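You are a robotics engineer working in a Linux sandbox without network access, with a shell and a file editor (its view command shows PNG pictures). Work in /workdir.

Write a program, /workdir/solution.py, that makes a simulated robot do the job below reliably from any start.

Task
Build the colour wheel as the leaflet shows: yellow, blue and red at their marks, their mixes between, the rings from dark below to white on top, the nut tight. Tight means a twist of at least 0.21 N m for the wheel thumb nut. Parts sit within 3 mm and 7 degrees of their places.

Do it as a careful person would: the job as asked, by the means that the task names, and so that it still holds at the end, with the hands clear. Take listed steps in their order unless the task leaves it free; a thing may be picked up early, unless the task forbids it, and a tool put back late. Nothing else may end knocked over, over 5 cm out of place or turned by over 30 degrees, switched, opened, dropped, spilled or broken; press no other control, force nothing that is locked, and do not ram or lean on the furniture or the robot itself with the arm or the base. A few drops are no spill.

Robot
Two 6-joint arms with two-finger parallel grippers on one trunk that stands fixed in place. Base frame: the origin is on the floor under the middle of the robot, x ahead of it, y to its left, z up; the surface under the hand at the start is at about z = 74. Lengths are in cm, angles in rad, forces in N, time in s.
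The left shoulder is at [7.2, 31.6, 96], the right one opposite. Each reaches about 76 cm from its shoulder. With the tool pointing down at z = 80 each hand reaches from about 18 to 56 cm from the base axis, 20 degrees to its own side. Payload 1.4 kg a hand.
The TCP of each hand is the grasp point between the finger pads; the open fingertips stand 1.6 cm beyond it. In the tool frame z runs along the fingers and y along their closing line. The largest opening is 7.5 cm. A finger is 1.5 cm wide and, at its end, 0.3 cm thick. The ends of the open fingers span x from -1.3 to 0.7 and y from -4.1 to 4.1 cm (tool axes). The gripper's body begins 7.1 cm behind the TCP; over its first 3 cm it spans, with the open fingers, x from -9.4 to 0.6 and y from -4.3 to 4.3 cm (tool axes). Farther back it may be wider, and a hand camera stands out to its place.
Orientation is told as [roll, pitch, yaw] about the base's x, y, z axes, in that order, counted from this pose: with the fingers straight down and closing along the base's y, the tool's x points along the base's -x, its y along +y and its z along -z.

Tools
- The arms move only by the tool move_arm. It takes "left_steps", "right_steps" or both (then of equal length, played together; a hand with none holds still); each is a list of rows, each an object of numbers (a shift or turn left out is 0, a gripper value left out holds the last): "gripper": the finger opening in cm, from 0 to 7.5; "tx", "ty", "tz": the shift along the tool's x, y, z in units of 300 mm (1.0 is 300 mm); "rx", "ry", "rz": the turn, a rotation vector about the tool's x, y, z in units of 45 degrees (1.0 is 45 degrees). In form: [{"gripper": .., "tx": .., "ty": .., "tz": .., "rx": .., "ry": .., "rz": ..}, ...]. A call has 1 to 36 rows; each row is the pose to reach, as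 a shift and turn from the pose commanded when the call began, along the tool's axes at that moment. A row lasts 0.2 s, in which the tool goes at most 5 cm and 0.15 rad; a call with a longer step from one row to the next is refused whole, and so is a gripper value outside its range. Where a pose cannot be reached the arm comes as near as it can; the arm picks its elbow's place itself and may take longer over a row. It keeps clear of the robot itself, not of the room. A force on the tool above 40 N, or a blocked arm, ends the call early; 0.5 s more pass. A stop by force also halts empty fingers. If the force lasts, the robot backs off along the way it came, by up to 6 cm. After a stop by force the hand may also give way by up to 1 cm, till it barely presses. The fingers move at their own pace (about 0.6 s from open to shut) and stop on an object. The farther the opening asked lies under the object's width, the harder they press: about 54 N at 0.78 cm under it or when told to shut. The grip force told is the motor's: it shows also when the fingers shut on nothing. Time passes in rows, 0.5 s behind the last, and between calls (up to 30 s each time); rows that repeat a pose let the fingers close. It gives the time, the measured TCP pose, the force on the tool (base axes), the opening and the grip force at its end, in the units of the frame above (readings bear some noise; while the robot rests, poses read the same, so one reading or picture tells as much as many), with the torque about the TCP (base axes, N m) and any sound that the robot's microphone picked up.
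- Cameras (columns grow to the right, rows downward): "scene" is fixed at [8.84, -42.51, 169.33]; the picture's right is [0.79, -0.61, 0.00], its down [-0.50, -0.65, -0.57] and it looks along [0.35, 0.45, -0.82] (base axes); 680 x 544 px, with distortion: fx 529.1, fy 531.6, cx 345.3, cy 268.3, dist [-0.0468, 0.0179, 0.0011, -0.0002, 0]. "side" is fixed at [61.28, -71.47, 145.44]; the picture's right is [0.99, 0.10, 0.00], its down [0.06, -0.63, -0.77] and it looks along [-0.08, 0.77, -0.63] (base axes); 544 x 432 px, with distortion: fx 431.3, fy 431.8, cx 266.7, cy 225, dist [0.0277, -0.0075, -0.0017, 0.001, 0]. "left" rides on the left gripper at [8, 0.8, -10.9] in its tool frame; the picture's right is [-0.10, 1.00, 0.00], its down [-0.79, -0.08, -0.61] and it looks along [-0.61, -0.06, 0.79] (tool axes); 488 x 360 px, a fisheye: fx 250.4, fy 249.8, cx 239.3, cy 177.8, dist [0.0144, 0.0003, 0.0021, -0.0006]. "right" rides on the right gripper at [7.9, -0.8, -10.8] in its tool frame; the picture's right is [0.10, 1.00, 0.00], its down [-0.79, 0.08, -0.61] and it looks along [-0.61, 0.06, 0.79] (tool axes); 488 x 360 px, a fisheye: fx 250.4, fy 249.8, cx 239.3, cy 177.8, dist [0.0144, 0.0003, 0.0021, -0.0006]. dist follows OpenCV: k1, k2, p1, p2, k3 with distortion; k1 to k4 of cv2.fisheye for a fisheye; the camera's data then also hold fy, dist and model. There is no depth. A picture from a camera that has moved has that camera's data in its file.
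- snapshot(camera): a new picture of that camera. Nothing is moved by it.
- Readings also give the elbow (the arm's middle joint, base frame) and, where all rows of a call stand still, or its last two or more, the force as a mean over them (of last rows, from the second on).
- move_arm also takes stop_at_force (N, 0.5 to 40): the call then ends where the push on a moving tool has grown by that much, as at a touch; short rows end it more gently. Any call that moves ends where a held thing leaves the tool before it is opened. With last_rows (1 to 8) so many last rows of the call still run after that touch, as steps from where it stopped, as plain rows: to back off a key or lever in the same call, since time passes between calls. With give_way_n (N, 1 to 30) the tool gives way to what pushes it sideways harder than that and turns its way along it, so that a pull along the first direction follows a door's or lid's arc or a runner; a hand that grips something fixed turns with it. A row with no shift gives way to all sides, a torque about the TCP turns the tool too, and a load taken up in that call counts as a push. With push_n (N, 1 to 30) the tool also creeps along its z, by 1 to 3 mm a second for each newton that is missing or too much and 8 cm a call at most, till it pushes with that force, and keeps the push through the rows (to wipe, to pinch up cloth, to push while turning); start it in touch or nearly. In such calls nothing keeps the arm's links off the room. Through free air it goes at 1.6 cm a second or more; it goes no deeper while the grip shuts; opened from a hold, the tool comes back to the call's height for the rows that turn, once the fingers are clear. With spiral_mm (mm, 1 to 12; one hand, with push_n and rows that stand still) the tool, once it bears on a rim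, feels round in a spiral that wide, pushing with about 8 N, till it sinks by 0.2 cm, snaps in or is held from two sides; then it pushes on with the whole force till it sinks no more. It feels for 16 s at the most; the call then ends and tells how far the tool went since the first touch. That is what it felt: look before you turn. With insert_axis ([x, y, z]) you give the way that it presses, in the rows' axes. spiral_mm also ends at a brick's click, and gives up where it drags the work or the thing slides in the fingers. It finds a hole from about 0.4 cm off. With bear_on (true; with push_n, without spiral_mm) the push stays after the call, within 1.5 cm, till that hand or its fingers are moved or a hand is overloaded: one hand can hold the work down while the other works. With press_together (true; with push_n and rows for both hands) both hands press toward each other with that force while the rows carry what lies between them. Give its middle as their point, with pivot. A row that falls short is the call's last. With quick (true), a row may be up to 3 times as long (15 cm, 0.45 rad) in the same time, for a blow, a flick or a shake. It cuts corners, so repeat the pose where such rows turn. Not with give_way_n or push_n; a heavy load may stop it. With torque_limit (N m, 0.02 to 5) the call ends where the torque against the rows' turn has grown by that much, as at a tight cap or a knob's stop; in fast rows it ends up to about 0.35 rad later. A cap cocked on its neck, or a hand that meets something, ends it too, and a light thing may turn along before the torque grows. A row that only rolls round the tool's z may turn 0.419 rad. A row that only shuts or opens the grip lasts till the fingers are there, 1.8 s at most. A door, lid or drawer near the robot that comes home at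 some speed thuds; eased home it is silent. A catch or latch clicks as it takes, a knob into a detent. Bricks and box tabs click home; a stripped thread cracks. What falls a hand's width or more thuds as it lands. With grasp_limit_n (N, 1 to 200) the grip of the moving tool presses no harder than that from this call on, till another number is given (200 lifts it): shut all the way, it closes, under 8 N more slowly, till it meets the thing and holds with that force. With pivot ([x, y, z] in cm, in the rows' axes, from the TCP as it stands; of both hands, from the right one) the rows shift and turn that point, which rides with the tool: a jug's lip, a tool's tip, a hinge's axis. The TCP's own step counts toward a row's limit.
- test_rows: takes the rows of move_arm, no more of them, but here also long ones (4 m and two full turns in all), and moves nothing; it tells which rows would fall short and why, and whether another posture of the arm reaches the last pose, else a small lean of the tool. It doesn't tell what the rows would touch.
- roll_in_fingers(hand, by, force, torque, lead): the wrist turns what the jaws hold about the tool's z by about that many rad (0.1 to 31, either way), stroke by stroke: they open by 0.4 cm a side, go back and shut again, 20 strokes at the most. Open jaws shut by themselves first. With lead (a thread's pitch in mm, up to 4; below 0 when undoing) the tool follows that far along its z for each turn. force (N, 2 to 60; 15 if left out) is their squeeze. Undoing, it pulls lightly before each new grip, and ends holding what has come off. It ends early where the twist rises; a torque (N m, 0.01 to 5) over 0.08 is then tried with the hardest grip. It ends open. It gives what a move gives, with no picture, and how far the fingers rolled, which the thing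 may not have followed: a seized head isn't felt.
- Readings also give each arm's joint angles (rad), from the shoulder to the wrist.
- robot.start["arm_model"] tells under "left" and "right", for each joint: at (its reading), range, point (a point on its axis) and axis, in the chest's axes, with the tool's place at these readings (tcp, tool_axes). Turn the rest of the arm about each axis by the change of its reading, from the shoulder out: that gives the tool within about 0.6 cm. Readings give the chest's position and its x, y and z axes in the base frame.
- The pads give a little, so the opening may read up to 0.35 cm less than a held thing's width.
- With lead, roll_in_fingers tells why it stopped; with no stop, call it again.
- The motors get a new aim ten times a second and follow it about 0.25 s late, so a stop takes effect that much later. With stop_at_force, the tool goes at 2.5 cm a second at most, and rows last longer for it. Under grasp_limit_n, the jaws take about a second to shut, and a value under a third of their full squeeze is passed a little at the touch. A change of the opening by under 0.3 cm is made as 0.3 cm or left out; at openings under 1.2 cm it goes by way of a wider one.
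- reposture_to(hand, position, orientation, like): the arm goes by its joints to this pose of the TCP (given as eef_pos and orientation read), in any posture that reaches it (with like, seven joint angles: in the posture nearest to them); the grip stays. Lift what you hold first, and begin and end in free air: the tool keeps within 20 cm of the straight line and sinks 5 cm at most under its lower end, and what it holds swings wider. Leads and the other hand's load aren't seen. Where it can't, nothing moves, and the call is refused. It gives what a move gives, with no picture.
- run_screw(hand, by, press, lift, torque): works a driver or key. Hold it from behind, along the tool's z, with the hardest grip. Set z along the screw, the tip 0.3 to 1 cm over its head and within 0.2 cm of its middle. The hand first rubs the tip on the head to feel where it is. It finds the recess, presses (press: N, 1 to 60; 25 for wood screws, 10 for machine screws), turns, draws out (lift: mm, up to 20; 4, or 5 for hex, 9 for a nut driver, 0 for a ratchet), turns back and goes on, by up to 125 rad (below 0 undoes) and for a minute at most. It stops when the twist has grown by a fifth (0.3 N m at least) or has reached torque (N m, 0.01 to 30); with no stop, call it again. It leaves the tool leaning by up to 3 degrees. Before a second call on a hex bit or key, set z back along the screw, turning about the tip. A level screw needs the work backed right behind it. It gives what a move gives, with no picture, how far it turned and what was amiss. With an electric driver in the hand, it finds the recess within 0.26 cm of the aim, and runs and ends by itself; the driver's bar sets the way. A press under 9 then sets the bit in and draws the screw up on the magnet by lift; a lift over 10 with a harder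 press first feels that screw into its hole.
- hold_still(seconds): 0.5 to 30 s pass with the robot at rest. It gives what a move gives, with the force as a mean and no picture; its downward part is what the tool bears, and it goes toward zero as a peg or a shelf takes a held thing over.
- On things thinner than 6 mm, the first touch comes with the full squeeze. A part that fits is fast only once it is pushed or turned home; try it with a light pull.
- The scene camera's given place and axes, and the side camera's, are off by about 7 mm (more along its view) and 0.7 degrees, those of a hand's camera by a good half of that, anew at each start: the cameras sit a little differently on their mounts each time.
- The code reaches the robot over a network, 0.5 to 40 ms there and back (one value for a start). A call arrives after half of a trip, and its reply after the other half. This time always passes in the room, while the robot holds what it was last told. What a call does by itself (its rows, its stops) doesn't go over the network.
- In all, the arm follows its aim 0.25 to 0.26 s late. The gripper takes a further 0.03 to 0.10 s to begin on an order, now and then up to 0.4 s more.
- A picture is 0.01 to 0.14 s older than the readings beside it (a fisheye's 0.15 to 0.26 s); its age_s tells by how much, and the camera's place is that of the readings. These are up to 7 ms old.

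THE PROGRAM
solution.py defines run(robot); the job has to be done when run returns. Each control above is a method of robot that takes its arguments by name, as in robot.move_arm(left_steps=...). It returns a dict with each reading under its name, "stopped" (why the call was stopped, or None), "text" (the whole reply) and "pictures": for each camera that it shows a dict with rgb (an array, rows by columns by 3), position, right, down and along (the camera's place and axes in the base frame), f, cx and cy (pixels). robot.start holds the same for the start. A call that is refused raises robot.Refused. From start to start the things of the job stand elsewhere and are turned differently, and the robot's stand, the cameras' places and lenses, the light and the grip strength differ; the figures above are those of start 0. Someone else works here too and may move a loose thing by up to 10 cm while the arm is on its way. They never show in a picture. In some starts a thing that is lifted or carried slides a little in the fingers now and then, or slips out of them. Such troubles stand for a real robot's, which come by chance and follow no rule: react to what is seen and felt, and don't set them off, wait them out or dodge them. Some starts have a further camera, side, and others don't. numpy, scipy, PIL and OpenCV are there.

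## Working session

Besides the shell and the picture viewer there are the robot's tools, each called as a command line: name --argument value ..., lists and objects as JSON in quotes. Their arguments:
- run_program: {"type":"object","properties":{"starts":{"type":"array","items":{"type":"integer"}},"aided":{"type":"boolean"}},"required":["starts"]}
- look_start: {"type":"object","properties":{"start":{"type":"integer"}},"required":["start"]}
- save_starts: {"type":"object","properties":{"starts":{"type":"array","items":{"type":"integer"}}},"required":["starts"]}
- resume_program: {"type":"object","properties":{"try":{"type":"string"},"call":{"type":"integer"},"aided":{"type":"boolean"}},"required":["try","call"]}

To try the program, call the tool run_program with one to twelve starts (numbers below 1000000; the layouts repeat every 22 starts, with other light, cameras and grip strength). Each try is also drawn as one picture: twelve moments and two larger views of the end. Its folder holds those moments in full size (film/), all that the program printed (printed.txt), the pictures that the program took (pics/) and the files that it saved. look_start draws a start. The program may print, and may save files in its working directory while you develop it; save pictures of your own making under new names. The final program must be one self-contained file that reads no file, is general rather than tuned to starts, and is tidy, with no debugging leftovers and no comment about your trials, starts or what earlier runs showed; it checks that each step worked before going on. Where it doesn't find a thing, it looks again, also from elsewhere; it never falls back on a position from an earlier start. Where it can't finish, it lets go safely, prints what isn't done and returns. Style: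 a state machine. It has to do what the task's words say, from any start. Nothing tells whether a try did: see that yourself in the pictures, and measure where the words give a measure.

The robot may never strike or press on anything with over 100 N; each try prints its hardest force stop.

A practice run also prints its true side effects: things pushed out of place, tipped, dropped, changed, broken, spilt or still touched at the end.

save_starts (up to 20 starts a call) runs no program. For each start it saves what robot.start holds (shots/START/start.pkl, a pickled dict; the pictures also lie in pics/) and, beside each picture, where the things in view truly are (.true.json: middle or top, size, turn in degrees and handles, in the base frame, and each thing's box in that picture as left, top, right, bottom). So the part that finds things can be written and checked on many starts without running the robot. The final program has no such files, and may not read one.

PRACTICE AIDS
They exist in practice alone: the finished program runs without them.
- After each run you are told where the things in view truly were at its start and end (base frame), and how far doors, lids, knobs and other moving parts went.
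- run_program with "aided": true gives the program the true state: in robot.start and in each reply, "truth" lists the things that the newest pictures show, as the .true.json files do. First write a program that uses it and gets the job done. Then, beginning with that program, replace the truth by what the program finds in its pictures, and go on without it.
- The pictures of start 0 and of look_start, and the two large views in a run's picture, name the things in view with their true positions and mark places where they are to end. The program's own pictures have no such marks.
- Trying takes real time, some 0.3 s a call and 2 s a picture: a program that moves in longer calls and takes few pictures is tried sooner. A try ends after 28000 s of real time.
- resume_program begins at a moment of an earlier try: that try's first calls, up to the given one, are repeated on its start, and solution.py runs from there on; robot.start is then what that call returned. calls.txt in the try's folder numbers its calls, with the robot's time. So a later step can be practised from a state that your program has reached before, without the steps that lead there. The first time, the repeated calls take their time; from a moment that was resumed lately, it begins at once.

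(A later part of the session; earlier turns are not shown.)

```bash
cd /workdir; cat src/p1_geom.py src/p2_shapes.py
```

```text
"""Builds the colour wheel: twelve blocks on their pegs, five rings on the post, the nut tight.

Lengths are in cm and angles in rad. Poses are 4 x 4 matrices in the robot's base frame.
"""
import math
from collections import namedtuple
from itertools import product

import cv2
import numpy as np
from scipy.optimize import least_squares, linear_sum_assignment, linprog
from scipy.spatial import ConvexHull
from scipy.spatial.transform import Rotation

cv2.setNumThreads(1)

# ---------------------------------------------------------------------------- geometry

DEG = math.pi / 180
EX, EY, UP = np.eye(3)
inv = np.linalg.inv
norm = np.linalg.norm


def unit(v):
    return np.asarray(v, float) / (norm(v, axis=-1, keepdims=True) + 1e-12)


def wrap(angle):
    return (angle + math.pi) % (2 * math.pi) - math.pi


def rot(vector):
    return cv2.Rodrigues(np.asarray(vector, float))[0]


def rotvec(R):
    return Rotation.from_matrix(R).as_rotvec()


def pose(R=None, p=(0, 0, 0)):
    T = np.eye(4)
    if R is not None:
        T[:3, :3] = R
    T[:3, 3] = p
    return T


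def turn(vector):
    return pose(rot(vector))


def shift(vector):
    return pose(p=vector)


def apply(T, points):
    return np.asarray(points, float) @ T[:3, :3].T + T[:3, 3]


def nudge(T, step):
    """T shifted by step[:3] and turned about its own origin by step[3:], in base axes."""
    return pose(rot(step[3:]) @ T[:3, :3], T[:3, 3] + step[:3])


def offset(T, origin):
    """The step that nudges origin to T."""
    return np.r_[T[:3, 3] - origin[:3, 3], rotvec(T[:3, :3] @ origin[:3, :3].T)]


def heading(v):
    return math.atan2(v[1], v[0])


def upright(p, yaw):
    return pose(rot(UP * yaw), p)


def level(T, z):
    """T set upright at a height."""
    return upright([T[0, 3], T[1, 3], z], heading(T[:3, 0]))


def raised(T, height):
    return shift(UP * height) @ T


def tilt_of(T):
    return math.acos(min(1.0, abs(T[2, 2])))


# ---------------------------------------------------------------------------- arm kinematics
# Joints: azimuth, shoulder, elbow, wrist pitch, wrist swing, roll.

SHOULDER = {'left': np.array([6.0, 30.0, 96.0]), 'right': np.array([6.0, -30.0, 96.0])}
SIDE = {'left': 1, 'right': -1}
Q_MIN = np.array([-2.583, -1.536, 0.035, -1.536, 0.035, -2.059])
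Q_MAX = np.array([2.583, 2.059, 3.054, 1.536, 3.107, 2.059])
UPPER_ARM, FOREARM, FOREARM_BEND = 26.4, math.hypot(24.5, 6), math.atan2(6, 24.5)
TOOL_DOWN = np.diag([-1.0, 1.0, -1.0])


def chain(hand, q):
    """The tool's pose, and a point and the direction of each joint's axis."""
    base = rot(UP * q[0])
    fore = base @ rot(EY * (q[1] + q[2] - math.pi / 2))
    wrist = base @ rot(EY * (q[1] + q[2] + q[3] - math.pi))
    swung = wrist @ rot(EX * (math.pi / 2 - q[4]))
    palm = swung @ rot(UP * -q[5])
    p1 = SHOULDER[hand] + 2 * base[:, 0]
    p2 = p1 + base @ [UPPER_ARM * math.sin(q[1]), 0, UPPER_ARM * math.cos(q[1])]
    p3 = p2 + fore @ [24.5, 0, 6]
    p4 = p3 - 7.4 * wrist[:, 2]
    points = np.array([SHOULDER[hand], p1, p2, p3, p4, p4])
    axes = np.array([UP, base[:, 1], base[:, 1], base[:, 1], -wrist[:, 0], -swung[:, 2]])
    return pose(palm @ TOOL_DOWN, p4 + palm @ [-4.4, 0, -16.63]), points, axes


def forward(hand, q):
    return chain(hand, q)[0]


def jacobian(hand, q):
    T, points, axes = chain(hand, q)
    return np.c_[np.cross(axes, T[:3, 3] - points), axes].T


def inverse(hand, T):
    """Joint angles for a pose, and by how much the arm could still stretch."""
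    wrist = apply(T, [-4.4, 0, -16.63]) - SHOULDER[hand]
    azimuth = heading(wrist)
    palm = rot(UP * -azimuth) @ T[:3, :3] @ TOOL_DOWN
    pitch, swing = math.atan2(palm[0, 2], palm[2, 2]), math.asin(max(-1.0, min(1.0, palm[1, 2])))
    roll = -heading(rot(EX * swing) @ rot(EY * -pitch) @ palm[:, 0])
    x = math.hypot(wrist[0], wrist[1]) + 7.4 * math.sin(pitch) - 2
    z = wrist[2] + 7.4 * math.cos(pitch)
    span = math.hypot(x, z)
    cosine = (span ** 2 - UPPER_ARM ** 2 - FOREARM ** 2) / (2 * UPPER_ARM * FOREARM)
    bend = math.acos(max(-1.0, min(1.0, cosine)))
    shoulder = math.atan2(x, z) - math.atan2(FOREARM * math.sin(bend), UPPER_ARM + FOREARM * math.cos(bend))
    elbow = bend + FOREARM_BEND
    q = np.array([azimuth, shoulder, elbow, pitch + math.pi - shoulder - elbow, swing + math.pi / 2, roll])
    return q, UPPER_ARM + FOREARM - span


def tool_axes(azimuth, lean, roll=0.0):
    """Fingers down, leaning outward along the azimuth, then rolled."""
    return rot(UP * azimuth) @ rot(EY * -lean) @ rot(UP * roll) @ TOOL_DOWN


# ---------------------------------------------------------------------------- pictures

GAMMA = 2.2


def sample(image, uv):
    """Bilinear lookup of an array of pixel positions."""
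    flat = uv.reshape(-1, 2).astype(np.float32)
    grid = np.r_[flat, np.zeros((-len(flat) % 512, 2), np.float32)].reshape(-1, 512, 2)
    values = cv2.remap(image, grid, None, cv2.INTER_LINEAR, borderMode=cv2.BORDER_REPLICATE)
    return values.reshape((-1,) + image.shape[2:])[:len(flat)].reshape(uv.shape[:-1] + image.shape[2:])


class View:
    """A picture with its lens, its camera's pose and a mask of what shows nothing of the scene."""

    def __init__(self, picture):
        self.rgb = np.asarray(picture['rgb'])
        u, _, vt = np.linalg.svd(np.array([picture['right'], picture['down'], picture['along']], float).T)
        self.T = pose(u @ vt, picture['position'])
        self.focal = np.array([picture['f'], picture.get('fy', picture['f'])])
        self.centre = np.array([picture['cx'], picture['cy']])
        self.dist = np.r_[picture.get('dist', []), np.zeros(5)]
        self.fisheye = picture.get('model') == 'fisheye'
        self.blind = np.ones(self.rgb.shape[:2], np.float32)
        self.blind[3:-3, 3:-3] = 0
        if self.fisheye:
            y, x = np.indices(self.blind.shape)
            self.blind[np.hypot(x - self.centre[0], y - self.centre[1]) > 1.03 * self.focal[0]] = 1
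        self.balance(np.array([205.0, 197.0, 180.0]))

    def balance(self, white):
        """Scales the colours so that the wheel's white face reads (1, 1, 1)."""
        image = (self.rgb / white).astype(np.float32)
        self.light = cv2.GaussianBlur(image ** GAMMA, (0, 0), 0.6)
        self.hsv = cv2.cvtColor(cv2.GaussianBlur(image, (0, 0), 0.85), cv2.COLOR_RGB2HSV)

    @property
    def eye(self):
        return self.T[:3, 3]

    def lens(self, X):
        """Pixels of points given in the camera's axes."""
        k = self.dist
        if self.fisheye:
            radius = np.hypot(X[..., 0], X[..., 1]) + 1e-9
            angle = np.arctan2(radius, X[..., 2])
            a2 = np.minimum(angle ** 2, 2.0)
            gain = angle * (1 + a2 * (k[0] + a2 * (k[1] + a2 * (k[2] + a2 * k[3])))) / radius
            return X[..., :2] * gain[..., None] * self.focal + self.centre
        depth = np.maximum(X[..., 2], 1.0)
        x, y = X[..., 0] / depth, X[..., 1] / depth
        r2 = np.minimum(x * x + y * y, 1.5)
        gain = 1 + r2 * (k[0] + r2 * (k[1] + r2 * k[4]))
        return np.stack([x * gain + 2 * k[2] * x * y + k[3] * (r2 + 2 * x * x),
                         y * gain + k[2] * (r2 + 2 * y * y) + 2 * k[3] * x * y], -1) * self.focal + self.centre

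    def project(self, points):
        return self.lens((np.asarray(points, float) - self.eye) @ self.T[:3, :3])

    def cover(self, points, grow):
        """Marks the convex outline of these points as blind."""
        mask = np.zeros(self.blind.shape, np.uint8)
        outline = cv2.convexHull(self.project(points).round().astype(np.int32))
        cv2.fillConvexPoly(mask, outline, 1)
        cv2.polylines(mask, [outline], True, 1, 2 * grow + 1)
        self.blind[mask > 0] = 1


# ---------------------------------------------------------------------------- shapes

# Colours against the wheel's white: hue and its tolerance (degrees), ranges of saturation and of value.
COLOURS = {
    'yellow': (53, 7, 0.50, 1.1, 0.2, 2.0), 'lime': (74, 12, 0.40, 1.1, 0.14, 2.0),
    'green': (133, 25, 0.33, 1.1, 0.08, 2.0), 'teal': (184, 18, 0.30, 1.1, 0.10, 2.0),
    'blue': (221, 10, 0.35, 1.1, 0.10, 2.0), 'indigo': (242, 11, 0.25, 1.1, 0.08, 2.0),
    'violet': (275, 17, 0.30, 1.1, 0.08, 2.0), 'magenta': (327, 15, 0.35, 1.1, 0.12, 2.0),
    'red': (357.5, 7.5, 0.42, 1.1, 0.12, 2.0), 'vermilion': (11.5, 7, 0.50, 1.1, 0.16, 2.0),
    'orange': (26, 7, 0.56, 1.1, 0.25, 2.0), 'amber': (41, 7, 0.56, 1.1, 0.25, 2.0),
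    'black': (0, 999, -0.2, 0.36, 0.01, 0.45), 'umber': (23, 10, 0.24, 0.72, 0.08, 0.70),
    'ochre': (36, 8, 0.47, 0.95, 0.22, 2.0), 'sand': (39, 10, 0.20, 0.60, 0.25, 2.0),
    'white': (0, 999, -0.2, 0.25, 0.30, 2.0), 'nut': (46, 16, 0.16, 1.1, 0.12, 2.0),
    'glint': (0, 999, -0.2, 0.40, 1.05, 3.0), 'peg': (30, 20, 0.22, 1.1, 0.15, 2.0),
    'board': (0, 999, -0.2, 0.17, 0.30, 2.0),
}


def likeness(hsv, colour):
    """How well pixels match a colour, from 0 to 1."""
    hue, tolerance, pale, strong, dark, bright = colour
    off = ((hsv[..., 0] - hue + 180) % 360 - 180) / tolerance
    saturation = np.minimum(hsv[..., 1] - pale, strong - hsv[..., 1]) / 0.12
    value = np.minimum(hsv[..., 2] / dark - 1, 1 - hsv[..., 2] / bright) / 0.25
    return np.clip(saturation + 0.5, 0, 1) * np.clip(value + 0.5, 0, 1) / (1 + off ** 4)


# What an edge looks like: the border of a colour, the same but also a fold within it,
# darker on its left, lighter on its left, a thin printed line.
BORDER, FOLD, DARK, LIGHT, LINE = range(5)
EDGE = np.dtype([('point', float, 3), ('along', float, 3), ('left', float, 3), ('right', float, 3),
                 ('kind', int), ('colour', float, 6)])


def edge(a, b, count, kind, left=UP, right=-UP, colour='white'):
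    """Samples along an edge, with the normals of the faces to its left and right."""
    a, b = np.asarray(a, float), np.asarray(b, float)
    samples = np.zeros(count, EDGE)
    share = (np.arange(count) + 1) / (count + 1) if count > 1 else np.array([0.3])
    samples['point'], samples['along'] = a + share[:, None] * (b - a), unit(b - a)
    samples['left'], samples['right'], samples['kind'], samples['colour'] = left, right, kind, COLOURS[colour]
    return samples


def loop(corners, z, spacing, kind, up=1, colour='white'):
    """Samples round an outline drawn anticlockwise on a face that looks up or down."""
    corners = np.c_[corners, np.full(len(corners), z)][::up]
    return np.concatenate([edge(a, b, max(1, round(norm(b - a) / spacing)), kind, UP * up, -UP * up, colour)
                           for a, b in zip(corners, np.roll(corners, -1, 0))])


def circle(radius, count):
    angles = np.arange(count) * 2 * math.pi / count
    return np.c_[np.cos(angles), np.sin(angles)] * radius * (1 + (math.pi / count) ** 2 / 2.4)


def oblong(x, half_x, half_y):
    return np.array([[x - half_x, -half_y], [x + half_x, -half_y], [x + half_x, half_y], [x - half_x, half_y]])


def extrude(outline, low, high):
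    return np.array([[x, y, z] for z in (low, high) for x, y in outline])


def planes(points):
    equations = ConvexHull(points).equations
    return equations[np.unique(equations.round(4), axis=0, return_index=True)[1]]


class Shape:
    """Edge samples, and the convex solids that can hide them."""

    def __init__(self, edges, solids=()):
        self.edges, self.solids = np.concatenate(edges), list(solids)

    def moved(self, T):
        edges = self.edges.copy()
        edges['point'] = apply(T, edges['point'])
        for field in ('along', 'left', 'right'):
            edges[field] = edges[field] @ T[:3, :3].T
        return Shape([edges], [solid @ inv(T) for solid in self.solids])

    def __add__(self, other):
        return Shape([self.edges, other.edges], self.solids + other.solids)

    def hidden(self, eye):
        rays, hidden = self.edges['point'] - eye, np.zeros(len(self.edges), bool)
        for solid in self.solids:
            rate = rays @ solid[:, :3].T + 1e-9
            crossing = -(solid[:, :3] @ eye + solid[:, 3] + 0.02) / rate
            hidden |= np.where(rate < 0, crossing, 0).max(1) < np.where(rate > 0, crossing, 1).min(1).clip(None, 1)
        return hidden

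    def seen(self, eye):
        """The samples in sight, each running with the face that shows on its left."""
        edges = self.edges[~self.hidden(eye)]
        sight = unit(eye - edges['point'])
        left, right = (sight * edges['left']).sum(1), (sight * edges['right']).sum(1)
        folded = (left > 0) & (right > 0)
        edges['along'][left <= 0] *= -1
        edges['kind'][(edges['kind'] == FOLD) & ~folded] = BORDER
        flat = (edges['left'] * edges['right']).sum(1) < -0.99
        return edges[np.where(flat, left > 0.1, np.where(folded, (edges['kind'] == FOLD) &
                                                         (np.minimum(left, right) > 0.12), (left > 0) | (right > 0)))]


def prism(outline, low, high, spacing, colour, kind=FOLD, top=True):
    edges, corners = [], np.c_[outline, np.zeros(len(outline))]
    normals = unit(np.cross(np.roll(corners, -1, 0) - corners, UP))
    for i, (a, b) in enumerate(zip(corners, np.roll(corners, -1, 0))):
        count = max(1, round(norm(b - a) / spacing))
        if top:
            edges.append(edge(a + UP * high, b + UP * high, count, kind, UP, normals[i], colour))
        edges.append(edge(b + UP * low, a + UP * low, count, kind, -UP, normals[i], colour))
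        edges.append(edge(a + UP * low, a + UP * high, max(2, round((high - low) / spacing)),
                          kind if len(outline) == 4 else BORDER, normals[i - 1], normals[i], colour))
    return Shape(edges, [planes(extrude(outline, low, high))])


TABLE_Z, BOARD_Z, DISC_Z = 74.0, 75.2, 76.9
BOARD_HALF = np.array([16.0, 43.2])
TABLE_HALF = 61.0       # from the middle of the board to the table's ends; there is a wall at the left one
LEAFLET = oblong(28.5, 7.5, 22.5)   # where it stands, in the board's axes
DISC_RADIUS, INNER_RADIUS, PEG_RADIUS, PEG_HEIGHT, POST_HEIGHT = 13.0, 6.23, 8.25, 1.35, 9.5
HUES = ['yellow', 'lime', 'green', 'teal', 'blue', 'indigo',
        'violet', 'magenta', 'red', 'vermilion', 'orange', 'amber']
RINGS = ['black', 'umber', 'ochre', 'sand', 'white']
LEAFLET_ORDER = ['red', 'blue', 'yellow', 'orange', 'violet', 'green',
                 'indigo', 'teal', 'lime', 'amber', 'vermilion', 'magenta'] + RINGS + ['nut']
WEDGE = math.tan(15 * DEG)


class Part:
    """A block, a ring or the nut: its shape about its middle, its seat on the wheel, and where it is."""

    def __init__(self, name, colour=None):
        self.name, self.colour, self.round = name, COLOURS[colour or name], name not in HUES
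        if self.round:
            self.width, self.height = (3.16, 1.4) if name == 'nut' else (4.4, 1.6)
            outline, hole = circle(self.width / 2, 24), circle(0.45 if name == 'nut' else 0.55, 12)
            self.seat = shift(UP * (1.6 * (RINGS + ['nut']).index(name) + self.height / 2))
        else:
            index = HUES.index(name)
            self.width, self.height = (5.3, 3.9, 4.6, 3.9)[index % 4], 1.8
            half, inner = self.width / 2, INNER_RADIUS * WEDGE - 0.092
            outer = inner + self.width * WEDGE
            outline = np.array([[-half, -inner], [half, -outer], [half, outer], [-half, inner]])
            hole = oblong(2.0 - half, 0.86, 0.46)
            self.seat = turn(UP * -30 * DEG * index) @ shift([INNER_RADIUS + half, 0, 0.9])
        top = self.height / 2
        self.corners = extrude(outline, -top, top)
        self.body = prism(outline, -top + 0.3 * (name == 'nut'), top, 0.5, colour or name)    # the nut has a collar
        self.shape = self.body + Shape([loop(hole, top, 0.3, DARK), loop(hole, -top, 0.3, DARK, -1)])
        self.T = None
        self.fitted = False


def wheel_shape():
    """The bare base about the middle of its face, the yellow mark along x."""
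    post = planes(extrude(circle(0.45, 8), 0, POST_HEIGHT))
    shape = Shape([loop(circle(DISC_RADIUS, 120), 0, 1, LIGHT)], [post])
    for index, name in enumerate(HUES):
        near, far = INNER_RADIUS, INNER_RADIUS + Part(name).width
        edges = [edge([near, -near * WEDGE, 0], [near, near * WEDGE, 0], 5, LINE),
                 edge([far, -far * WEDGE, 0], [far, far * WEDGE, 0], 9, LINE),
                 edge([near, near * WEDGE, 0], [near + 3.9, (near + 3.9) * WEDGE, 0], 5, LINE)]
        if index % 4 == 0:
            edges.append(loop([[11.7, -1.8], [12.7, -1.55], [12.7, 1.55], [11.7, 1.8]], 0, 0.5, BORDER, colour=name))
        peg = prism(oblong(PEG_RADIUS, 0.8, 0.4), 0, 1.2, 0.5, 'peg', BORDER, top=False)
        shape += (Shape(edges) + peg).moved(turn(UP * -30 * DEG * index))
    return shape


# One finger in tool axes, y counted outward from the pad: its outline as the hand camera sees it, and its bulk.
FINGER = np.array([[-3.98, 0.11, -2.55], [-0.42, 0, 1.62], [0.87, 0.07, 1.62], [0.86, 0.66, -1.47], [0.9, 2.09, -5.03]])
FINGER_TIP = np.array([[0.87, 0, 1.62], [0.87, 0.15, 1.62], [-0.42, 0, 1.62], [-0.42, 0.15, 1.62],
                       [0.86, 0.66, -1.5], [0.86, 0, -1.5], [-3.1, 0.1, -1.5], [-3.1, 0.66, -1.5]])
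FINGER_ROOT = np.r_[FINGER_TIP[4:], [[0.9, 2.2, -5], [0.9, 2.6, -7], [0.9, 0.2, -7], [-7, 0.2, -5.8], [-7, 2.6, -7]]]
PALM = np.array([[x, y, z] for x, z in ((0.95, -6.2), (0.95, -10), (-3, -13)) for y in np.linspace(-6, 6, 7)])
MOUNT_AXES = np.array([[-0.0975, -0.787, -0.6095], [0.9952, -0.077, -0.0597], [0, -0.6122, 0.7907]])


def finger_points(points, side, opening):
    return (points + [0, opening / 2, 0]) * [1, side, 1]


def finger_shape(opening):
    edges = []
    for side in (1, -1):
        corners = finger_points(FINGER, side, opening)
        for i, count in enumerate((10, 2, 6, 10)):
            a, b = corners[i:i + 2][::-side]
            edges.append(edge(a, b, count, DARK, EX, -EX))
    return Shape(edges)


def nominal_mount(hand):
    side = SIDE[hand]
    u, _, vt = np.linalg.svd(np.diag([1, side, 1]) @ MOUNT_AXES @ np.diag([side, 1, 1]))
    return pose(u @ vt, [8.02, 0.785 * side, -10.95])


# ---------------------------------------------------------------------------- fitting shapes to pictures

Fit = namedtuple('Fit', 'T support count')
RANDOM = np.random.default_rng(0)


def outward(view, T, edges):
    """Pixels of edge samples, and steps to their right that are as long as the samples look."""
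    points = apply(T, edges['point'])
    uv = view.project(points)
    return uv, (view.project(points + 0.02 * edges['along'] @ T[:3, :3].T) - uv)[:, ::-1] * [-1, 1]


def find_edges(view, T, edges, reach):
    """For each sample the best matching edge within reach pixels: its place, normal and weight."""
    uv, normal = outward(view, T, edges)
    normal = unit(normal)
    steps = np.arange(-math.ceil(reach) - 3, math.ceil(reach) + 3.1, 0.5)
    line = uv[:, None] + steps[:, None] * normal[:, None]
    aside = normal[:, None, ::-1] * [-1, 1]
    light = (sample(view.light, line - aside) + sample(view.light, line) + sample(view.light, line + aside)) / 3
    rgb = light ** (1 / GAMMA)
    like = likeness(cv2.cvtColor(rgb, cv2.COLOR_RGB2HSV), edges['colour'].T[..., None])
    grey, blind = rgb.mean(2), sample(view.blind, line) > 0

    def at(profile, k):
        return profile[:, 6 + k:len(steps) - 6 + k]

    brightness = at(grey, -2) + at(grey, 2) + 0.1
    change = at(rgb, -2) - at(rgb, 2)
    contrast = norm(at(light, -2) - at(light, 2), axis=2)
    ridge = 3 * (np.minimum(at(grey, -5), at(grey, 5)) / 2 + (at(grey, -5) + at(grey, 5)) / 4 - at(grey, 0))
    plain = np.ptp(at(rgb, 0), axis=2) < 0.35 * at(rgb, 0).max(2)
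    gate = np.choose(edges['kind'][:, None], [
        at(like, -4) * (1 - 0.6 * at(like, 4)), at(like, -4) * at(like, 4),
        change.sum(2) < 0, at(rgb, -2).min(2) > at(rgb, 2).min(2), plain])
    strength = np.where(edges['kind'][:, None] == LINE, ridge, contrast)
    peak = np.zeros(strength.shape, bool)
    peak[:, 1:-1] = (strength[:, 1:-1] >= strength[:, 2:]) & (strength[:, 1:-1] > strength[:, :-2])
    relative = np.where(edges['kind'][:, None] == LINE, ridge, norm(change, axis=2)) / brightness
    quality = np.clip(relative - 0.04, 0, 0.3) * gate * (peak & ~at(blind, -3) & ~at(blind, 3))
    rows = np.arange(len(edges))
    best = (quality * np.exp(-(at(steps[None], 0) / reach) ** 2)).argmax(1).clip(1, strength.shape[1] - 2)
    before, top, after = (strength[rows, best + k] for k in (-1, 0, 1))
    fine = np.clip((before - after) / (2 * (before - 2 * top + after) - 1e-9), -0.5, 0.5)
    distance = steps[6 + best] + fine / 2
    in_sight = ~blind[:, len(steps) // 2]
    return uv + normal * distance[:, None], normal, np.clip(quality[rows, best] / 0.1, 0, 1) * in_sight, in_sight


def refine(view, shape, T, spread, prior=None, reaches=(4, 3, 2, 2)):
    """The pose near T that puts the shape's edges on the picture's, weighed against a prior pose."""
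    prior = T if prior is None else prior
    stiffness = 1 / np.square(spread)
    for reach in reaches:
        edges = shape.seen(apply(inv(T), view.eye))
        if len(edges) < 4:
            return Fit(T, 0.0, 0)
        target, normal, weight, in_sight = find_edges(view, T, edges, reach)
        for _ in range(3):
            points = apply(T, edges['point'])
            uv = view.project(points)
            error = ((target - uv) * normal).sum(1)
            slope = np.stack([((view.project(points + 0.01 * e) - uv) * normal).sum(1) for e in np.eye(3)], 1) / 0.01
            J = np.c_[slope, np.cross(points - T[:3, 3], slope)]
            w = weight / (1 + (error / (0.35 * reach)) ** 2) ** 2
            T = nudge(T, np.linalg.solve(J.T @ (J * w[:, None]) + np.diag(stiffness),
                                         J.T @ (w * error) - stiffness * offset(T, prior)))
    agreed = weight / (1 + error ** 4)
    length = norm(outward(view, T, edges)[1], axis=1)
    counted = (in_sight & ((edges['kind'] != FOLD) | (agreed > 0.5))) * length / length.mean()
    return Fit(T, agreed @ counted / max(counted.sum(), 8), int((agreed > 0.3).sum()))


def search(view, shape, field, T, spread, polarity, pivot=None, blur=(0.5, 0.4, 0.3, 0.2), tries=200):
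    """Random search about T for a pose whose edges follow a field; polarity tells by kind which side is high."""
    edges = shape.edges[np.isin(shape.edges['kind'], list(polarity)) & ~shape.hidden(apply(inv(T), view.eye))
                        if len(shape.solids) > 1 else np.isin(shape.edges['kind'], list(polarity))]
    edges = edges[::1 + len(edges) // 160]
    pivot = T[:3, 3] if pivot is None else pivot
    sense = np.array([polarity[kind] for kind in edges['kind']])
    flat = (edges['left'] * edges['right']).sum(1) < -0.99
    layers = np.dstack([field, view.blind]).astype(np.float32)
    pixels_per_cm = view.focal[0] / norm(T[:3, 3] - view.eye)
    mean, covariance = np.zeros(6), np.diag(np.square(spread))
    for index, width in enumerate(blur):
        steps = RANDOM.multivariate_normal(mean, covariance, tries * (3 if index == 0 else 1), method='cholesky')
        steps[0] = mean
        turns = Rotation.from_rotvec(steps[:, 3:]).as_matrix()
        axes = view.T[:3, :3].T @ turns @ T[:3, :3]
        origins = (pivot + turns @ (T[:3, 3] - pivot) + steps[:, :3] - view.eye) @ view.T[:3, :3]
        points, along, left, right = (edges[name] @ axes.transpose(0, 2, 1)
                                      for name in ('point', 'along', 'left', 'right'))
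        points = points + origins[:, None]
        facing = ((points * left).sum(2) < 0) * 1.0 - ((points * right).sum(2) < 0) * ~flat
        uv = view.lens(points)
        along = view.lens(points + 0.02 * along) - uv
        length = abs(facing) * norm(along, axis=2) / (0.02 * pixels_per_cm)
        normal = unit(along)[..., ::-1] * [-1, 1] * facing[..., None] * max(1.0, width * pixels_per_cm)
        inside, outside = sample(layers, uv - normal), sample(layers, uv + normal)
        clear = np.clip(1 - 2 * (inside[..., 1] + outside[..., 1]), 0, 1)
        value = np.clip((inside[..., 0] - outside[..., 0]) * sense, -1, 1) * clear + 0.3 * (1 - clear)
        score = (value * length).sum(1) / (length.sum(1) + 1) - 0.01 * np.square(steps / spread).sum(1)
        elite = steps[np.argsort(-score)[:max(14, tries // 16)]]
        mean, covariance = elite[:7].mean(0), 1.3 * np.cov(elite.T) + np.diag(np.square(spread)) / 200
    R = rot(elite[0, 3:])
    return pose(R @ T[:3, :3], pivot + R @ (T[:3, 3] - pivot) + elite[0, :3]), score.max()
```

```bash
cd /workdir; cat src/p3_find.py
```

```text
def spread(sideways, vertical, tilt, yaw):
    return np.array([sideways, sideways, vertical, tilt * DEG, tilt * DEG, yaw * DEG])


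def track_wheel(view, shape, T, doubt):
    """The wheel near T; doubt is how far off that may be, in cm."""
    best = refine(view, shape, T, spread(1, 1, 3, 3) * max(doubt, 0.5), reaches=(6, 4, 3, 2, 2))
    whiteness = np.log(view.hsv[..., 2] * (1 - view.hsv[..., 1]) + 0.05) / 0.3
    for _ in range(3 if doubt > 0.5 or best.support < 0.6 else 0):
        guess = search(view, shape, whiteness, T, spread(1, 1, 3.5, 3.5) * max(doubt, 0.4) * 0.7,
                       {LIGHT: 1, BORDER: -1, FOLD: -1}, view.eye, (0.7, 0.55, 0.4, 0.3, 0.2, 0.15), 400)[0]
        best = max(best, refine(view, shape, guess, spread(1, 1, 3, 3) * max(doubt, 0.5), T), key=lambda f: f.support)
        if best.support > 0.7:
            break
    return best


def track_part(view, part, starts, doubt, rounds=(0.5, 0.4, 0.3, 0.2)):
    """The part near the best of several poses, each of which may be off by doubt."""
    field = likeness(view.hsv, part.colour)
    if part.name in ('white', 'nut', 'sand'):
        field *= np.clip(view.hsv[..., 2], 0, 1.2) ** (3 if part.name == 'white' else 0.5) * 1.3
    guesses = [(*search(view, part.shape, field, T, doubt, {BORDER: 1, FOLD: 1, DARK: -1}, blur=rounds), T)
               for T in starts]
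    guesses.sort(key=lambda guess: -guess[1])
    reach = np.clip(0.25 * view.focal[0] / norm(starts[0][:3, 3] - view.eye), 2, 5)
    pairs = [(guess, T) for guess, _, T in guesses[:5]] + [(starts[0], starts[0])]
    return max((refine(view, part.shape, guess, doubt, T, (reach, reach * 0.7, 2, 2)) for guess, T in pairs),
               key=lambda fit: fit.support)


def floor_under(points, board, wheel, margin=0.0):
    on_board = (abs(apply(inv(board), points)[:, :2]) < BOARD_HALF + margin).all(1)
    on_wheel = norm(points[:, :2] - wheel[:2, 3], axis=1) < DISC_RADIUS + margin
    return np.where(on_wheel, DISC_Z, np.where(on_board, BOARD_Z, TABLE_Z))


def inside_leaflet(points):
    """Which of these points, in the board's axes, lie where the leaflet stands behind it."""
    return (points[..., 0] > LEAFLET[:, 0].min() + 1) & (abs(points[..., 1]) < LEAFLET[:, 1].max())


def resting_poses(part, T, board, wheel):
    """How the part can lie at about the place and heading of T: flat, or tipped over an edge."""
    flat, poses = level(T, 0), []
    outline = apply(flat, part.body.edges['point'])
    for margin in (0, -0.8, 0.8):
        *slope, z = linprog([0, 0, 1], -np.c_[outline[:, :2] - T[:2, 3], np.ones(len(outline))],
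                            -floor_under(outline, board, wheel, margin), bounds=(None, None)).x
        rest = nudge(flat, np.array([0, 0, z + part.height / 2, slope[1], -slope[0], 0]))
        if all(norm(rest - other) > 0.25 for other in poses):
            poses.append(rest)
    return poses


def headings(part, T):
    return [T @ turn(UP * k * 45 * DEG) for k in range(1 if part.round else 8)]


def track_lying(view, part, T, board, wheel, doubt):
    """The part as it rests within about doubt cm of T, turned in any way."""
    starts = [rest for flat in headings(part, level(T, 0)) for rest in resting_poses(part, flat, board, wheel)]
    rough = track_part(view, part, starts, spread(doubt, 0.4, 5, 18))
    fit = track_part(view, part, resting_poses(part, rough.T, board, wheel), spread(0.3, 0.3, 1.5, 4), (0.3, 0.2))
    return fit if fit.support > rough.support - 0.1 else rough


def track_upended(view, part, T, board, wheel):
    """The part near the place of T as it stands on one of its sides or leans steeply."""
    floor, starts = floor_under(T[None, :3, 3], board, wheel)[0], []
    for side, tilt, yaw in product((0,) if part.round else (0, 105, 180, 255), (90, 45), range(0, 360, 45)):
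        R = rot(UP * yaw * DEG) @ rot(EY * tilt * DEG) @ rot(UP * -side * DEG)
        starts.append(pose(R, [T[0, 3], T[1, 3], floor - (part.corners @ R.T)[:, 2].min()]))
    return track_part(view, part, starts, spread(1.2, 0.4, 8, 18))


class TopView:
    """A picture laid out on a level grid over the table."""
    STEP = 0.4

    def __init__(self, view, z):
        x, y = np.meshgrid(np.arange(16, 82, self.STEP), np.arange(-72, 80, self.STEP), indexing='ij')
        self.points = np.stack([x, y, np.full_like(x, z)], -1)
        uv = view.project(self.points)
        self.hsv = cv2.cvtColor(sample(view.light, uv) ** (1 / GAMMA), cv2.COLOR_RGB2HSV)
        self.clear = (sample(view.blind, uv) == 0).astype(np.float32)

    def mean(self, field, inside, size):
        """The mean of a field over a region, given as a test of x and y, laid about every grid point."""
        steps = np.arange(-round(size / self.STEP), round(size / self.STEP) + 1) * self.STEP
        kernel = inside(*np.meshgrid(steps, steps, indexing='ij')).astype(np.float32)
        return cv2.filter2D((field * self.clear).astype(np.float32), -1, kernel / kernel.sum(),
                            borderType=cv2.BORDER_CONSTANT)

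    def band(self, field, inner, outer):
        return self.mean(field, lambda x, y: (np.hypot(x, y) >= inner) & (np.hypot(x, y) <= outer), outer)

    def peaks(self, score, count, floor, apart):
        score, found = score.copy(), []
        while len(found) < count and score.max() > floor:
            found.append(self.points[np.unravel_index(score.argmax(), score.shape)])
            score[norm(self.points - found[-1], axis=2) < apart] = floor
        return found


def white_of(view, wheel):
    """The colour of the wheel's face in this picture, if enough of it shows."""
    uv = view.project(apply(wheel, np.c_[np.r_[circle(4.5, 24), circle(11.9, 36)], np.zeros(60)]))
    colours = sample(view.rgb, uv)[sample(view.blind, uv) == 0].astype(float)
    if len(colours) < 16:
        return None
    return np.median(colours[colours.min(1) >= np.median(colours.min(1))], 0)


def find_wheel(view, shape, fitted):
    """The wheel anywhere on the table: a white disc, turned so that its three marks and its blocks match."""
    top = TopView(view, DISC_Z)
    white = top.hsv[..., 2] * (1 - top.hsv[..., 1])
    score = (top.band(white, 2.5, 6) + top.band(white, 11, 12.8)) / 2 - top.band(white, 13.5, 17)
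    patches = [(name, 12.2, 0) for name in ('yellow', 'blue', 'red')]
    patches += [(part.name, 9.5, part.height) for part in fitted if not part.round]
    for name, _, _ in patches[3:]:
        score += np.minimum(top.band(likeness(top.hsv, COLOURS[name]), 5.5, 11), 0.05) * 2
    fields = {name: likeness(view.hsv, COLOURS[name]) for name, _, _ in patches}
    best, yaws = Fit(None, 0.0, 0), np.arange(0, 360, 2) * DEG
    for centre in top.peaks(score, 8, 0.0, 8):
        match = 0
        for name, radius, height in patches:
            angles = yaws[:, None] + (np.linspace(-6, 6, 5) - 30 * HUES.index(name)) * DEG
            spots = centre + np.stack([radius * np.cos(angles), radius * np.sin(angles), height + 0 * angles], -1)
            match = match + sample(fields[name], view.project(spots)).mean(1)
        guess = upright(centre, yaws[np.argmax(match)])
        fit = refine(view, shape, guess, spread(1, 1, 0.8, 5), reaches=(4, 3, 3, 2, 2))
        if fit.support < 0.5 and match.max() > 0.3 * len(patches):
            for reach in (14, 8):
                fit = refine(view, shape, fit.T, spread(2, 1, 1.5, 8), guess, (reach, reach, reach / 2, 3, 2, 2))
        best = max(best, fit, key=lambda fit: fit.support)
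        if best.support > 0.5:
            break
    return best


def find_board(view, wheel):
    """The grey board under the wheel: the pose of the middle of its top."""
    top = TopView(view, BOARD_Z)
    grey = likeness(top.hsv, COLOURS['board']) - 0.5

    def inside(x, y, margin=0.0):
        return (abs(x) < BOARD_HALF[0] + margin) & (abs(y) < BOARD_HALF[1] + margin)

    score = (top.mean(grey, lambda x, y: inside(x, y) & ~inside(x, y, -3), 44)
             - top.mean(grey, lambda x, y: inside(x, y, 3) & ~inside(x, y), 47))
    score -= 0.03 * norm(top.points - wheel[:3, 3], axis=2)
    shape = Shape([loop(oblong(0, *BOARD_HALF), 0, 1.5, BORDER, colour='board')])
    fit = refine(view, shape, shift(top.peaks(score, 1, -9, 1)[0]), spread(1, 0.3, 0.3, 2), reaches=(5, 4, 3, 2))
    return level(fit.T, BOARD_Z)


def face_colour(view, part, T):
    """Hue, saturation and value of the part's upper face."""
    lift = part.height / 2 * np.sign(apply(inv(T), view.eye)[2])
    spots = np.c_[part.corners[:, :2] * 0.72, np.full(len(part.corners), lift)]
    rgb = np.median(sample(view.light, view.project(apply(T, spots))), 0) ** (1 / GAMMA)
    return cv2.cvtColor(rgb[None, None].astype(np.float32), cv2.COLOR_RGB2HSV)[0, 0]


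def candidates(view, top, part, board, wheel, thorough):
    """Fits of the part at the places where its colour stands out, each with a score."""
    like = likeness(top.hsv, part.colour)
    if part.name == 'white':
        like *= np.clip(top.hsv[..., 2], 0, 1.2) ** 3
    score = top.band(like, 0.7, part.width * 0.4) - 0.8 * top.band(like, part.width * 0.8, part.width * 0.8 + 1)
    if part.round:
        shade = np.log(top.hsv[..., 2] + 0.05)
        score += 0.7 * np.clip(top.band(shade, 0.8, 1.3) - top.band(shade, 0, 0.45), 0, 0.6) * top.band(like, 0.7, 1.5)
    found = []
    for spot in top.peaks(score, 3, max(0.2, 0.55 * score.max()), 3.5):
        z = floor_under(spot + np.c_[circle(2, 8), np.zeros(8)], board, wheel).mean() + part.height / 2
        place = view.eye + (spot - view.eye) * (z + part.height / 2 - view.eye[2]) / (spot[2] - view.eye[2])
        fit = track_lying(view, part, shift(place), board, wheel, 0.8)
        if thorough and fit.support < 0.4:
            fit = max(fit, track_upended(view, part, fit.T, board, wheel), key=lambda fit: fit.support)
        if sample(view.blind, view.project(apply(fit.T, part.corners))).mean() < 0.4:
            found.append((fit.support * likeness(face_colour(view, part, fit.T), part.colour), fit.T))
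    return found


def find_parts(view, parts, board, wheel):
    """Poses by name of those of the parts that the picture shows; no two get the same thing.

    The first part is also looked for as it would stand on a side.
    """
    top = TopView(view, BOARD_Z + 1.3)
    top.clear *= ~inside_leaflet(apply(inv(board), top.points))
    things, scores = [], {}
    for row, part in enumerate(parts):
        looks = [part, Part('nut', 'glint')] if part.name == 'nut' else [part]
        for score, T in (found for look in looks for found in candidates(view, top, look, board, wheel, row == 0)):
            column = next((i for i, p in enumerate(things) if norm(p - T[:3, 3]) < 3.0), len(things))
            things += [T[:3, 3]] * (column == len(things))
            if score > scores.get((row, column), (0.3,))[0]:
                scores[row, column] = score, T
    table = np.zeros((len(parts), len(things)))
    for key, (score, _) in scores.items():
        table[key] = score
    return {parts[row].name: scores[row, column][1] for row, column in zip(*linear_sum_assignment(-table))
            if (row, column) in scores}
```

```bash
cd /workdir; cat src/p4_arm.py
```

```text
# ---------------------------------------------------------------------------- the arms

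STIFFNESS = np.array([80, 80, 80, 40, 10, 10])                  # N m/rad
FRICTION = np.array([7, 27, 18, 20, 17, 14]) / 1000             # how far a moving joint trails its aim
BACKLASH = np.array([0.2, 0.11, 0.05, 0.16, 0.2, 0.22]) * DEG
SMALLEST_STEP = np.array([2, 3, 4, 5, 6, 8]) / 1000
AIM_MIN = np.maximum(Q_MIN + 0.005, [-9, -9, 0.3, -9, -9, -9])     # the elbow is never asked to be quite straight
# What the readings miss: joint offsets, sag under weight, the stand's pose, the tool's pose.
ERROR_MEAN = np.r_[np.array([0, 0.5, 0, -1, 0, 0, 0, 0.02, -0.03, 0.24, -0.1, 0]) * DEG,
                   0.2, 0, -0.1, 0, -0.5 * DEG, 0, 0, 0, -0.1, 0, 0, 0]
ERROR_SPREAD = np.r_[np.array([1.5, 1.5, 1.5, 3, 3, 3, 0.01, 0.04, 0.04, 0.25, 0.2, 0.01]) * DEG,
                     spread(1, 0.3, 0.3, 0.5), spread(0.06, 0.08, 0.3, 0.3)]

RESTS = {'left': (32 * DEG, [28, 44, 100]), 'right': (-50 * DEG, [23, -51, 100])}
NEAREST_WALL = 56.0     # how far left the arms may go until the board has shown where the table ends


class Interrupted(Exception):
    """A move ended early, or can't be made."""


def true_joints(q, errors):
    fore = q[1] + q[2] - math.pi / 2
    wrist = fore + q[3] - math.pi / 2
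    on_wrist = -1.3 * math.sin(wrist) * math.sin(q[4])
    on_elbow = on_wrist + 5.5 * math.cos(fore - 0.2)
    weight = [0, on_elbow + 8 * math.sin(q[1]), on_elbow, on_wrist, -math.cos(wrist) * math.cos(q[4]), 0]
    return q + errors[:6] + errors[6:12] * weight


def eased(count):
    t = np.arange(1, count + 1) / count
    return t * t * (3 - 2 * t)


class Arm:
    """One arm. Its joints are soft and stick, so each aim leads the wanted angle by the joint's friction."""

    def __init__(self, robot, hand):
        self.robot, self.hand = robot, hand
        self.mount, self.white = nominal_mount(hand), None
        self.lead = np.array([FRICTION, FRICTION]) + BACKLASH
        azimuth, place = RESTS[hand]
        self.rest = pose(tool_axes(azimuth, 8 * DEG), place)
        self.wall = NEAREST_WALL
        self.aim, self.astray, self.calibrated = None, True, False
        self.set_errors(ERROR_MEAN)
        self.read(robot.start)

    def set_errors(self, errors):
        self.errors = errors
        self.stand, self.wrist = nudge(np.eye(4), errors[12:18]), nudge(np.eye(4), errors[18:])

    def read(self, reply):
        self.reply, self.opening = reply, reply[self.hand + '_opening']
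        motors = np.delete(reply[self.hand + '_joint angles'], 2)
        if self.hand == 'left':
            motors = motors * [-1, 1, 1, 1, -1, -1] + [0, 0, 0, 0, math.pi, 0]
        if self.aim is None:
            self.aim = motors
        self.q = motors - BACKLASH * np.clip((self.aim - motors) / FRICTION, -1, 1)

    def pose_at(self, q):
        return self.stand @ forward(self.hand, true_joints(q, self.errors)) @ self.wrist

    @property
    def T(self):
        return self.pose_at(self.q)

    @property
    def shoulder(self):
        return apply(self.stand, SHOULDER[self.hand])

    @property
    def twist(self):
        """The torque on the tool about the vertical."""
        return self.reply[self.hand + '_torque'][2]

    def distance(self, place):
        return norm((place - self.shoulder)[:2])

    def solve(self, T):
        """Joints for a pose, and the room that is left to the arm's limits, roughly in cm."""
        wanted, slack = inverse(self.hand, inv(self.stand) @ T @ inv(self.wrist))
        q = 2 * wanted - true_joints(wanted, self.errors)
        q += wanted - true_joints(q, self.errors)
        camera = apply(T, [9.5, 0, -11.5]) - self.shoulder
        body_room = math.hypot(camera[0], camera[1]) - 12 + max(0.0, -8 - camera[2])
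        wall_room = self.wall - 9.5 - apply(T, [-4.4, 0, -22])[1]
        return q, min(slack - 0.25, body_room, wall_room, 15 * (np.minimum(q - Q_MIN, Q_MAX - q).min() - 0.04))

    def resync(self):
        """After a stop or a row that fell short the commanded pose is unknown; this sets it to where the arm stands."""
        T = forward(self.hand, self.q)
        angles = Rotation.from_matrix(T[:3, :3] @ TOOL_DOWN).as_euler('xyz')
        try:
            reply = self.robot.reposture_to(hand=self.hand, position=T[:3, 3].tolist(), orientation=angles.tolist())
        except self.robot.Refused:
            return
        self.aim, self.astray = None if reply['stopped'] else self.q, bool(reply['stopped'])
        self.read(reply)

    def command(self, aims, opening=None, **options):
        """Sends the aims as rows, with further rows between any that lie too far apart."""
        rows, last = [], self.aim
        for aim in aims:
            step = offset(forward(self.hand, aim), forward(self.hand, last))
            count = math.ceil(max(norm(step[:3]) / 4.6, norm(step[3:]) / 0.14, 1e-9))
            rows += [last + (aim - last) * (k + 1) / count for k in range(count)]
            last = aim
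        for first in range(0, len(rows), 36):
            origin, steps = inv(forward(self.hand, self.aim)), []
            for aim in rows[first:first + 36]:
                T = origin @ forward(self.hand, aim)
                values = np.r_[T[:3, 3] / 30, rotvec(T[:3, :3]) / (45 * DEG)].tolist()
                steps.append(dict(zip(('tx', 'ty', 'tz', 'rx', 'ry', 'rz'), values)))
                if opening is not None:
                    steps[-1]['gripper'] = float(np.clip(opening, 0, 7.5))
            reply = self.robot.move_arm(**{self.hand + '_steps': steps}, **options)
            if reply['stopped'] or 'out of reach' in reply['text']:
                self.aim, self.astray = None, True
                self.read(reply)
                raise Interrupted
            self.aim = aim
            self.read(reply)

    def follow(self, path, opening=None, force=(0, 0, 0), twist=(0, 0, 0), rest=3, **options):
        """Takes the joints along a path, the tool pushing with a force (N) and a twist (N m) in base axes."""
        path = np.array([self.q] + list(path))
        push, aims = np.clip(self.aim - self.q, -self.lead[1], self.lead[0]), []
        senses = np.sign(np.diff(path, axis=0).round(6)) * (np.ptp(path, axis=0) > SMALLEST_STEP)
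        for last, q, sense in zip(path, path[1:], senses):
            load = jacobian(self.hand, q).T @ np.r_[np.divide(force, 100), twist] / STIFFNESS
            wanted = np.where(sense == 0, push, np.where(sense > 0, self.lead[0], -self.lead[1]))
            reversal = np.linspace(push, wanted, 1 + math.ceil(abs(wanted - push).max() / 0.035 - 0.3))[1:]
            aims += list(last + reversal + load) + [q + wanted + load]
            push = wanted
        self.command(np.clip(aims + aims[-1:] * rest, AIM_MIN, Q_MAX - 0.005), opening, **options)

    def travel(self, path, opening=None):
        """Follows a path through free air, and learns each joint's friction from how far it trails at the end."""
        if self.astray:
            self.resync()
        self.follow(path, opening)
        self.astray |= (abs(self.aim - self.q) > FRICTION + 0.035).any()
        run = path[-1] - path[max(-5, -len(path))]
        trail = (self.aim - self.q) * np.sign(run)
        for lead, driven in zip(self.lead, (run > 0.025, run < -0.025)):
            lead += 0.25 * np.clip(trail - lead, -0.4 * FRICTION, 0.4 * FRICTION) * driven

    def leg(self, a, b):
        """An eased path from one set of joint angles to another."""
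        step = offset(self.pose_at(b), self.pose_at(a))
        count = math.ceil(1.5 * max(norm(step[:3]) / 3.8, norm(step[3:]) / 0.125, abs(b - a).max() / 0.125) + 2)
        return [a + (b - a) * share for share in eased(count)]

    def slide(self, goal, pace=0.8, start=None, **options):
        """Straight to a pose, at about pace cm a row."""
        start = self.T if start is None else start
        step = offset(goal, start)
        count = math.ceil(max(norm(step[:3]) / pace, norm(step[3:]) / 0.06) + 2)
        self.follow([self.solve(nudge(start, step * share))[0] for share in eased(count)], **options)

    def swing(self, centre, hold, angle, **options):
        """Turns the tool about the z axis of a pose; hold is the tool in that pose's axes."""
        shares = eased(math.ceil(abs(angle) / (5.5 * DEG)) + 2)
        self.follow([self.solve(centre @ turn(UP * angle * share) @ hold)[0] for share in shares], **options)

    def senses(self, goal):
        """The way in which each joint turns as the tool comes down to a pose."""
        return np.where(self.solve(goal)[0] >= self.solve(raised(goal, 2))[0], 1, -1)

    def settle(self, goal, senses, rise=2.0):
        """Comes down to a pose from above, each joint from a given side, so that its friction and play repeat."""
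        end, top = self.solve(goal)[0], self.solve(raised(goal, rise))[0]
        down = np.maximum((end - top) * senses, 0) * senses
        swing = np.maximum(0.022 - abs(down), 0) * senses
        early = np.r_[eased(3), np.ones(4)]
        path = [end - down * (1 - share) - swing * (1 - part) for share, part in zip(eased(7), early)]
        self.follow(self.leg(self.q, end - down) + [end - down - swing] + path)

    def grip(self, opening, squeeze=200):
        self.command([self.aim] * (4 if squeeze == 200 else 8), opening, grasp_limit_n=squeeze)

    def look(self, masked=True):
        view = View(self.robot.snapshot(camera=self.hand)['pictures'][self.hand])
        if self.white is not None:
            view.balance(self.white)
        view.T = self.mount
        if masked:
            view.cover(PALM, 3)
            for side in (1, -1):
                for points in (FINGER_TIP, FINGER_ROOT):
                    view.cover(finger_points(points, side, self.opening), 2)
        view.T = self.T @ self.mount
        return view

    def find_fingers(self):
        """Learns where the hand camera really sits, from the outline of the open fingers."""
        view = self.look(masked=False)
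        view.T = self.mount
        fit = refine(view, finger_shape(self.opening), np.eye(4), spread(0.3, 0.3, 1.5, 1.5), reaches=(16, 10, 6, 3, 2))
        if fit.support > 0.75:
            self.mount = inv(fit.T) @ self.mount
        return fit.support > 0.75

    def calibrate(self, sightings):
        """Fits the arm's errors to pairs of joint angles and the pose in which the tool truly was."""
        def misfit(errors):
            self.set_errors(errors)
            misses = [offset(self.pose_at(q), T) / spread(0.12, 0.12, 0.25, 0.25) for q, T in sightings]
            return np.r_[np.ravel(misses), (errors - ERROR_MEAN) / ERROR_SPREAD]

        self.set_errors(least_squares(misfit, self.errors, x_scale=ERROR_SPREAD, loss='soft_l1', f_scale=2,
                                      max_nfev=8).x)
```

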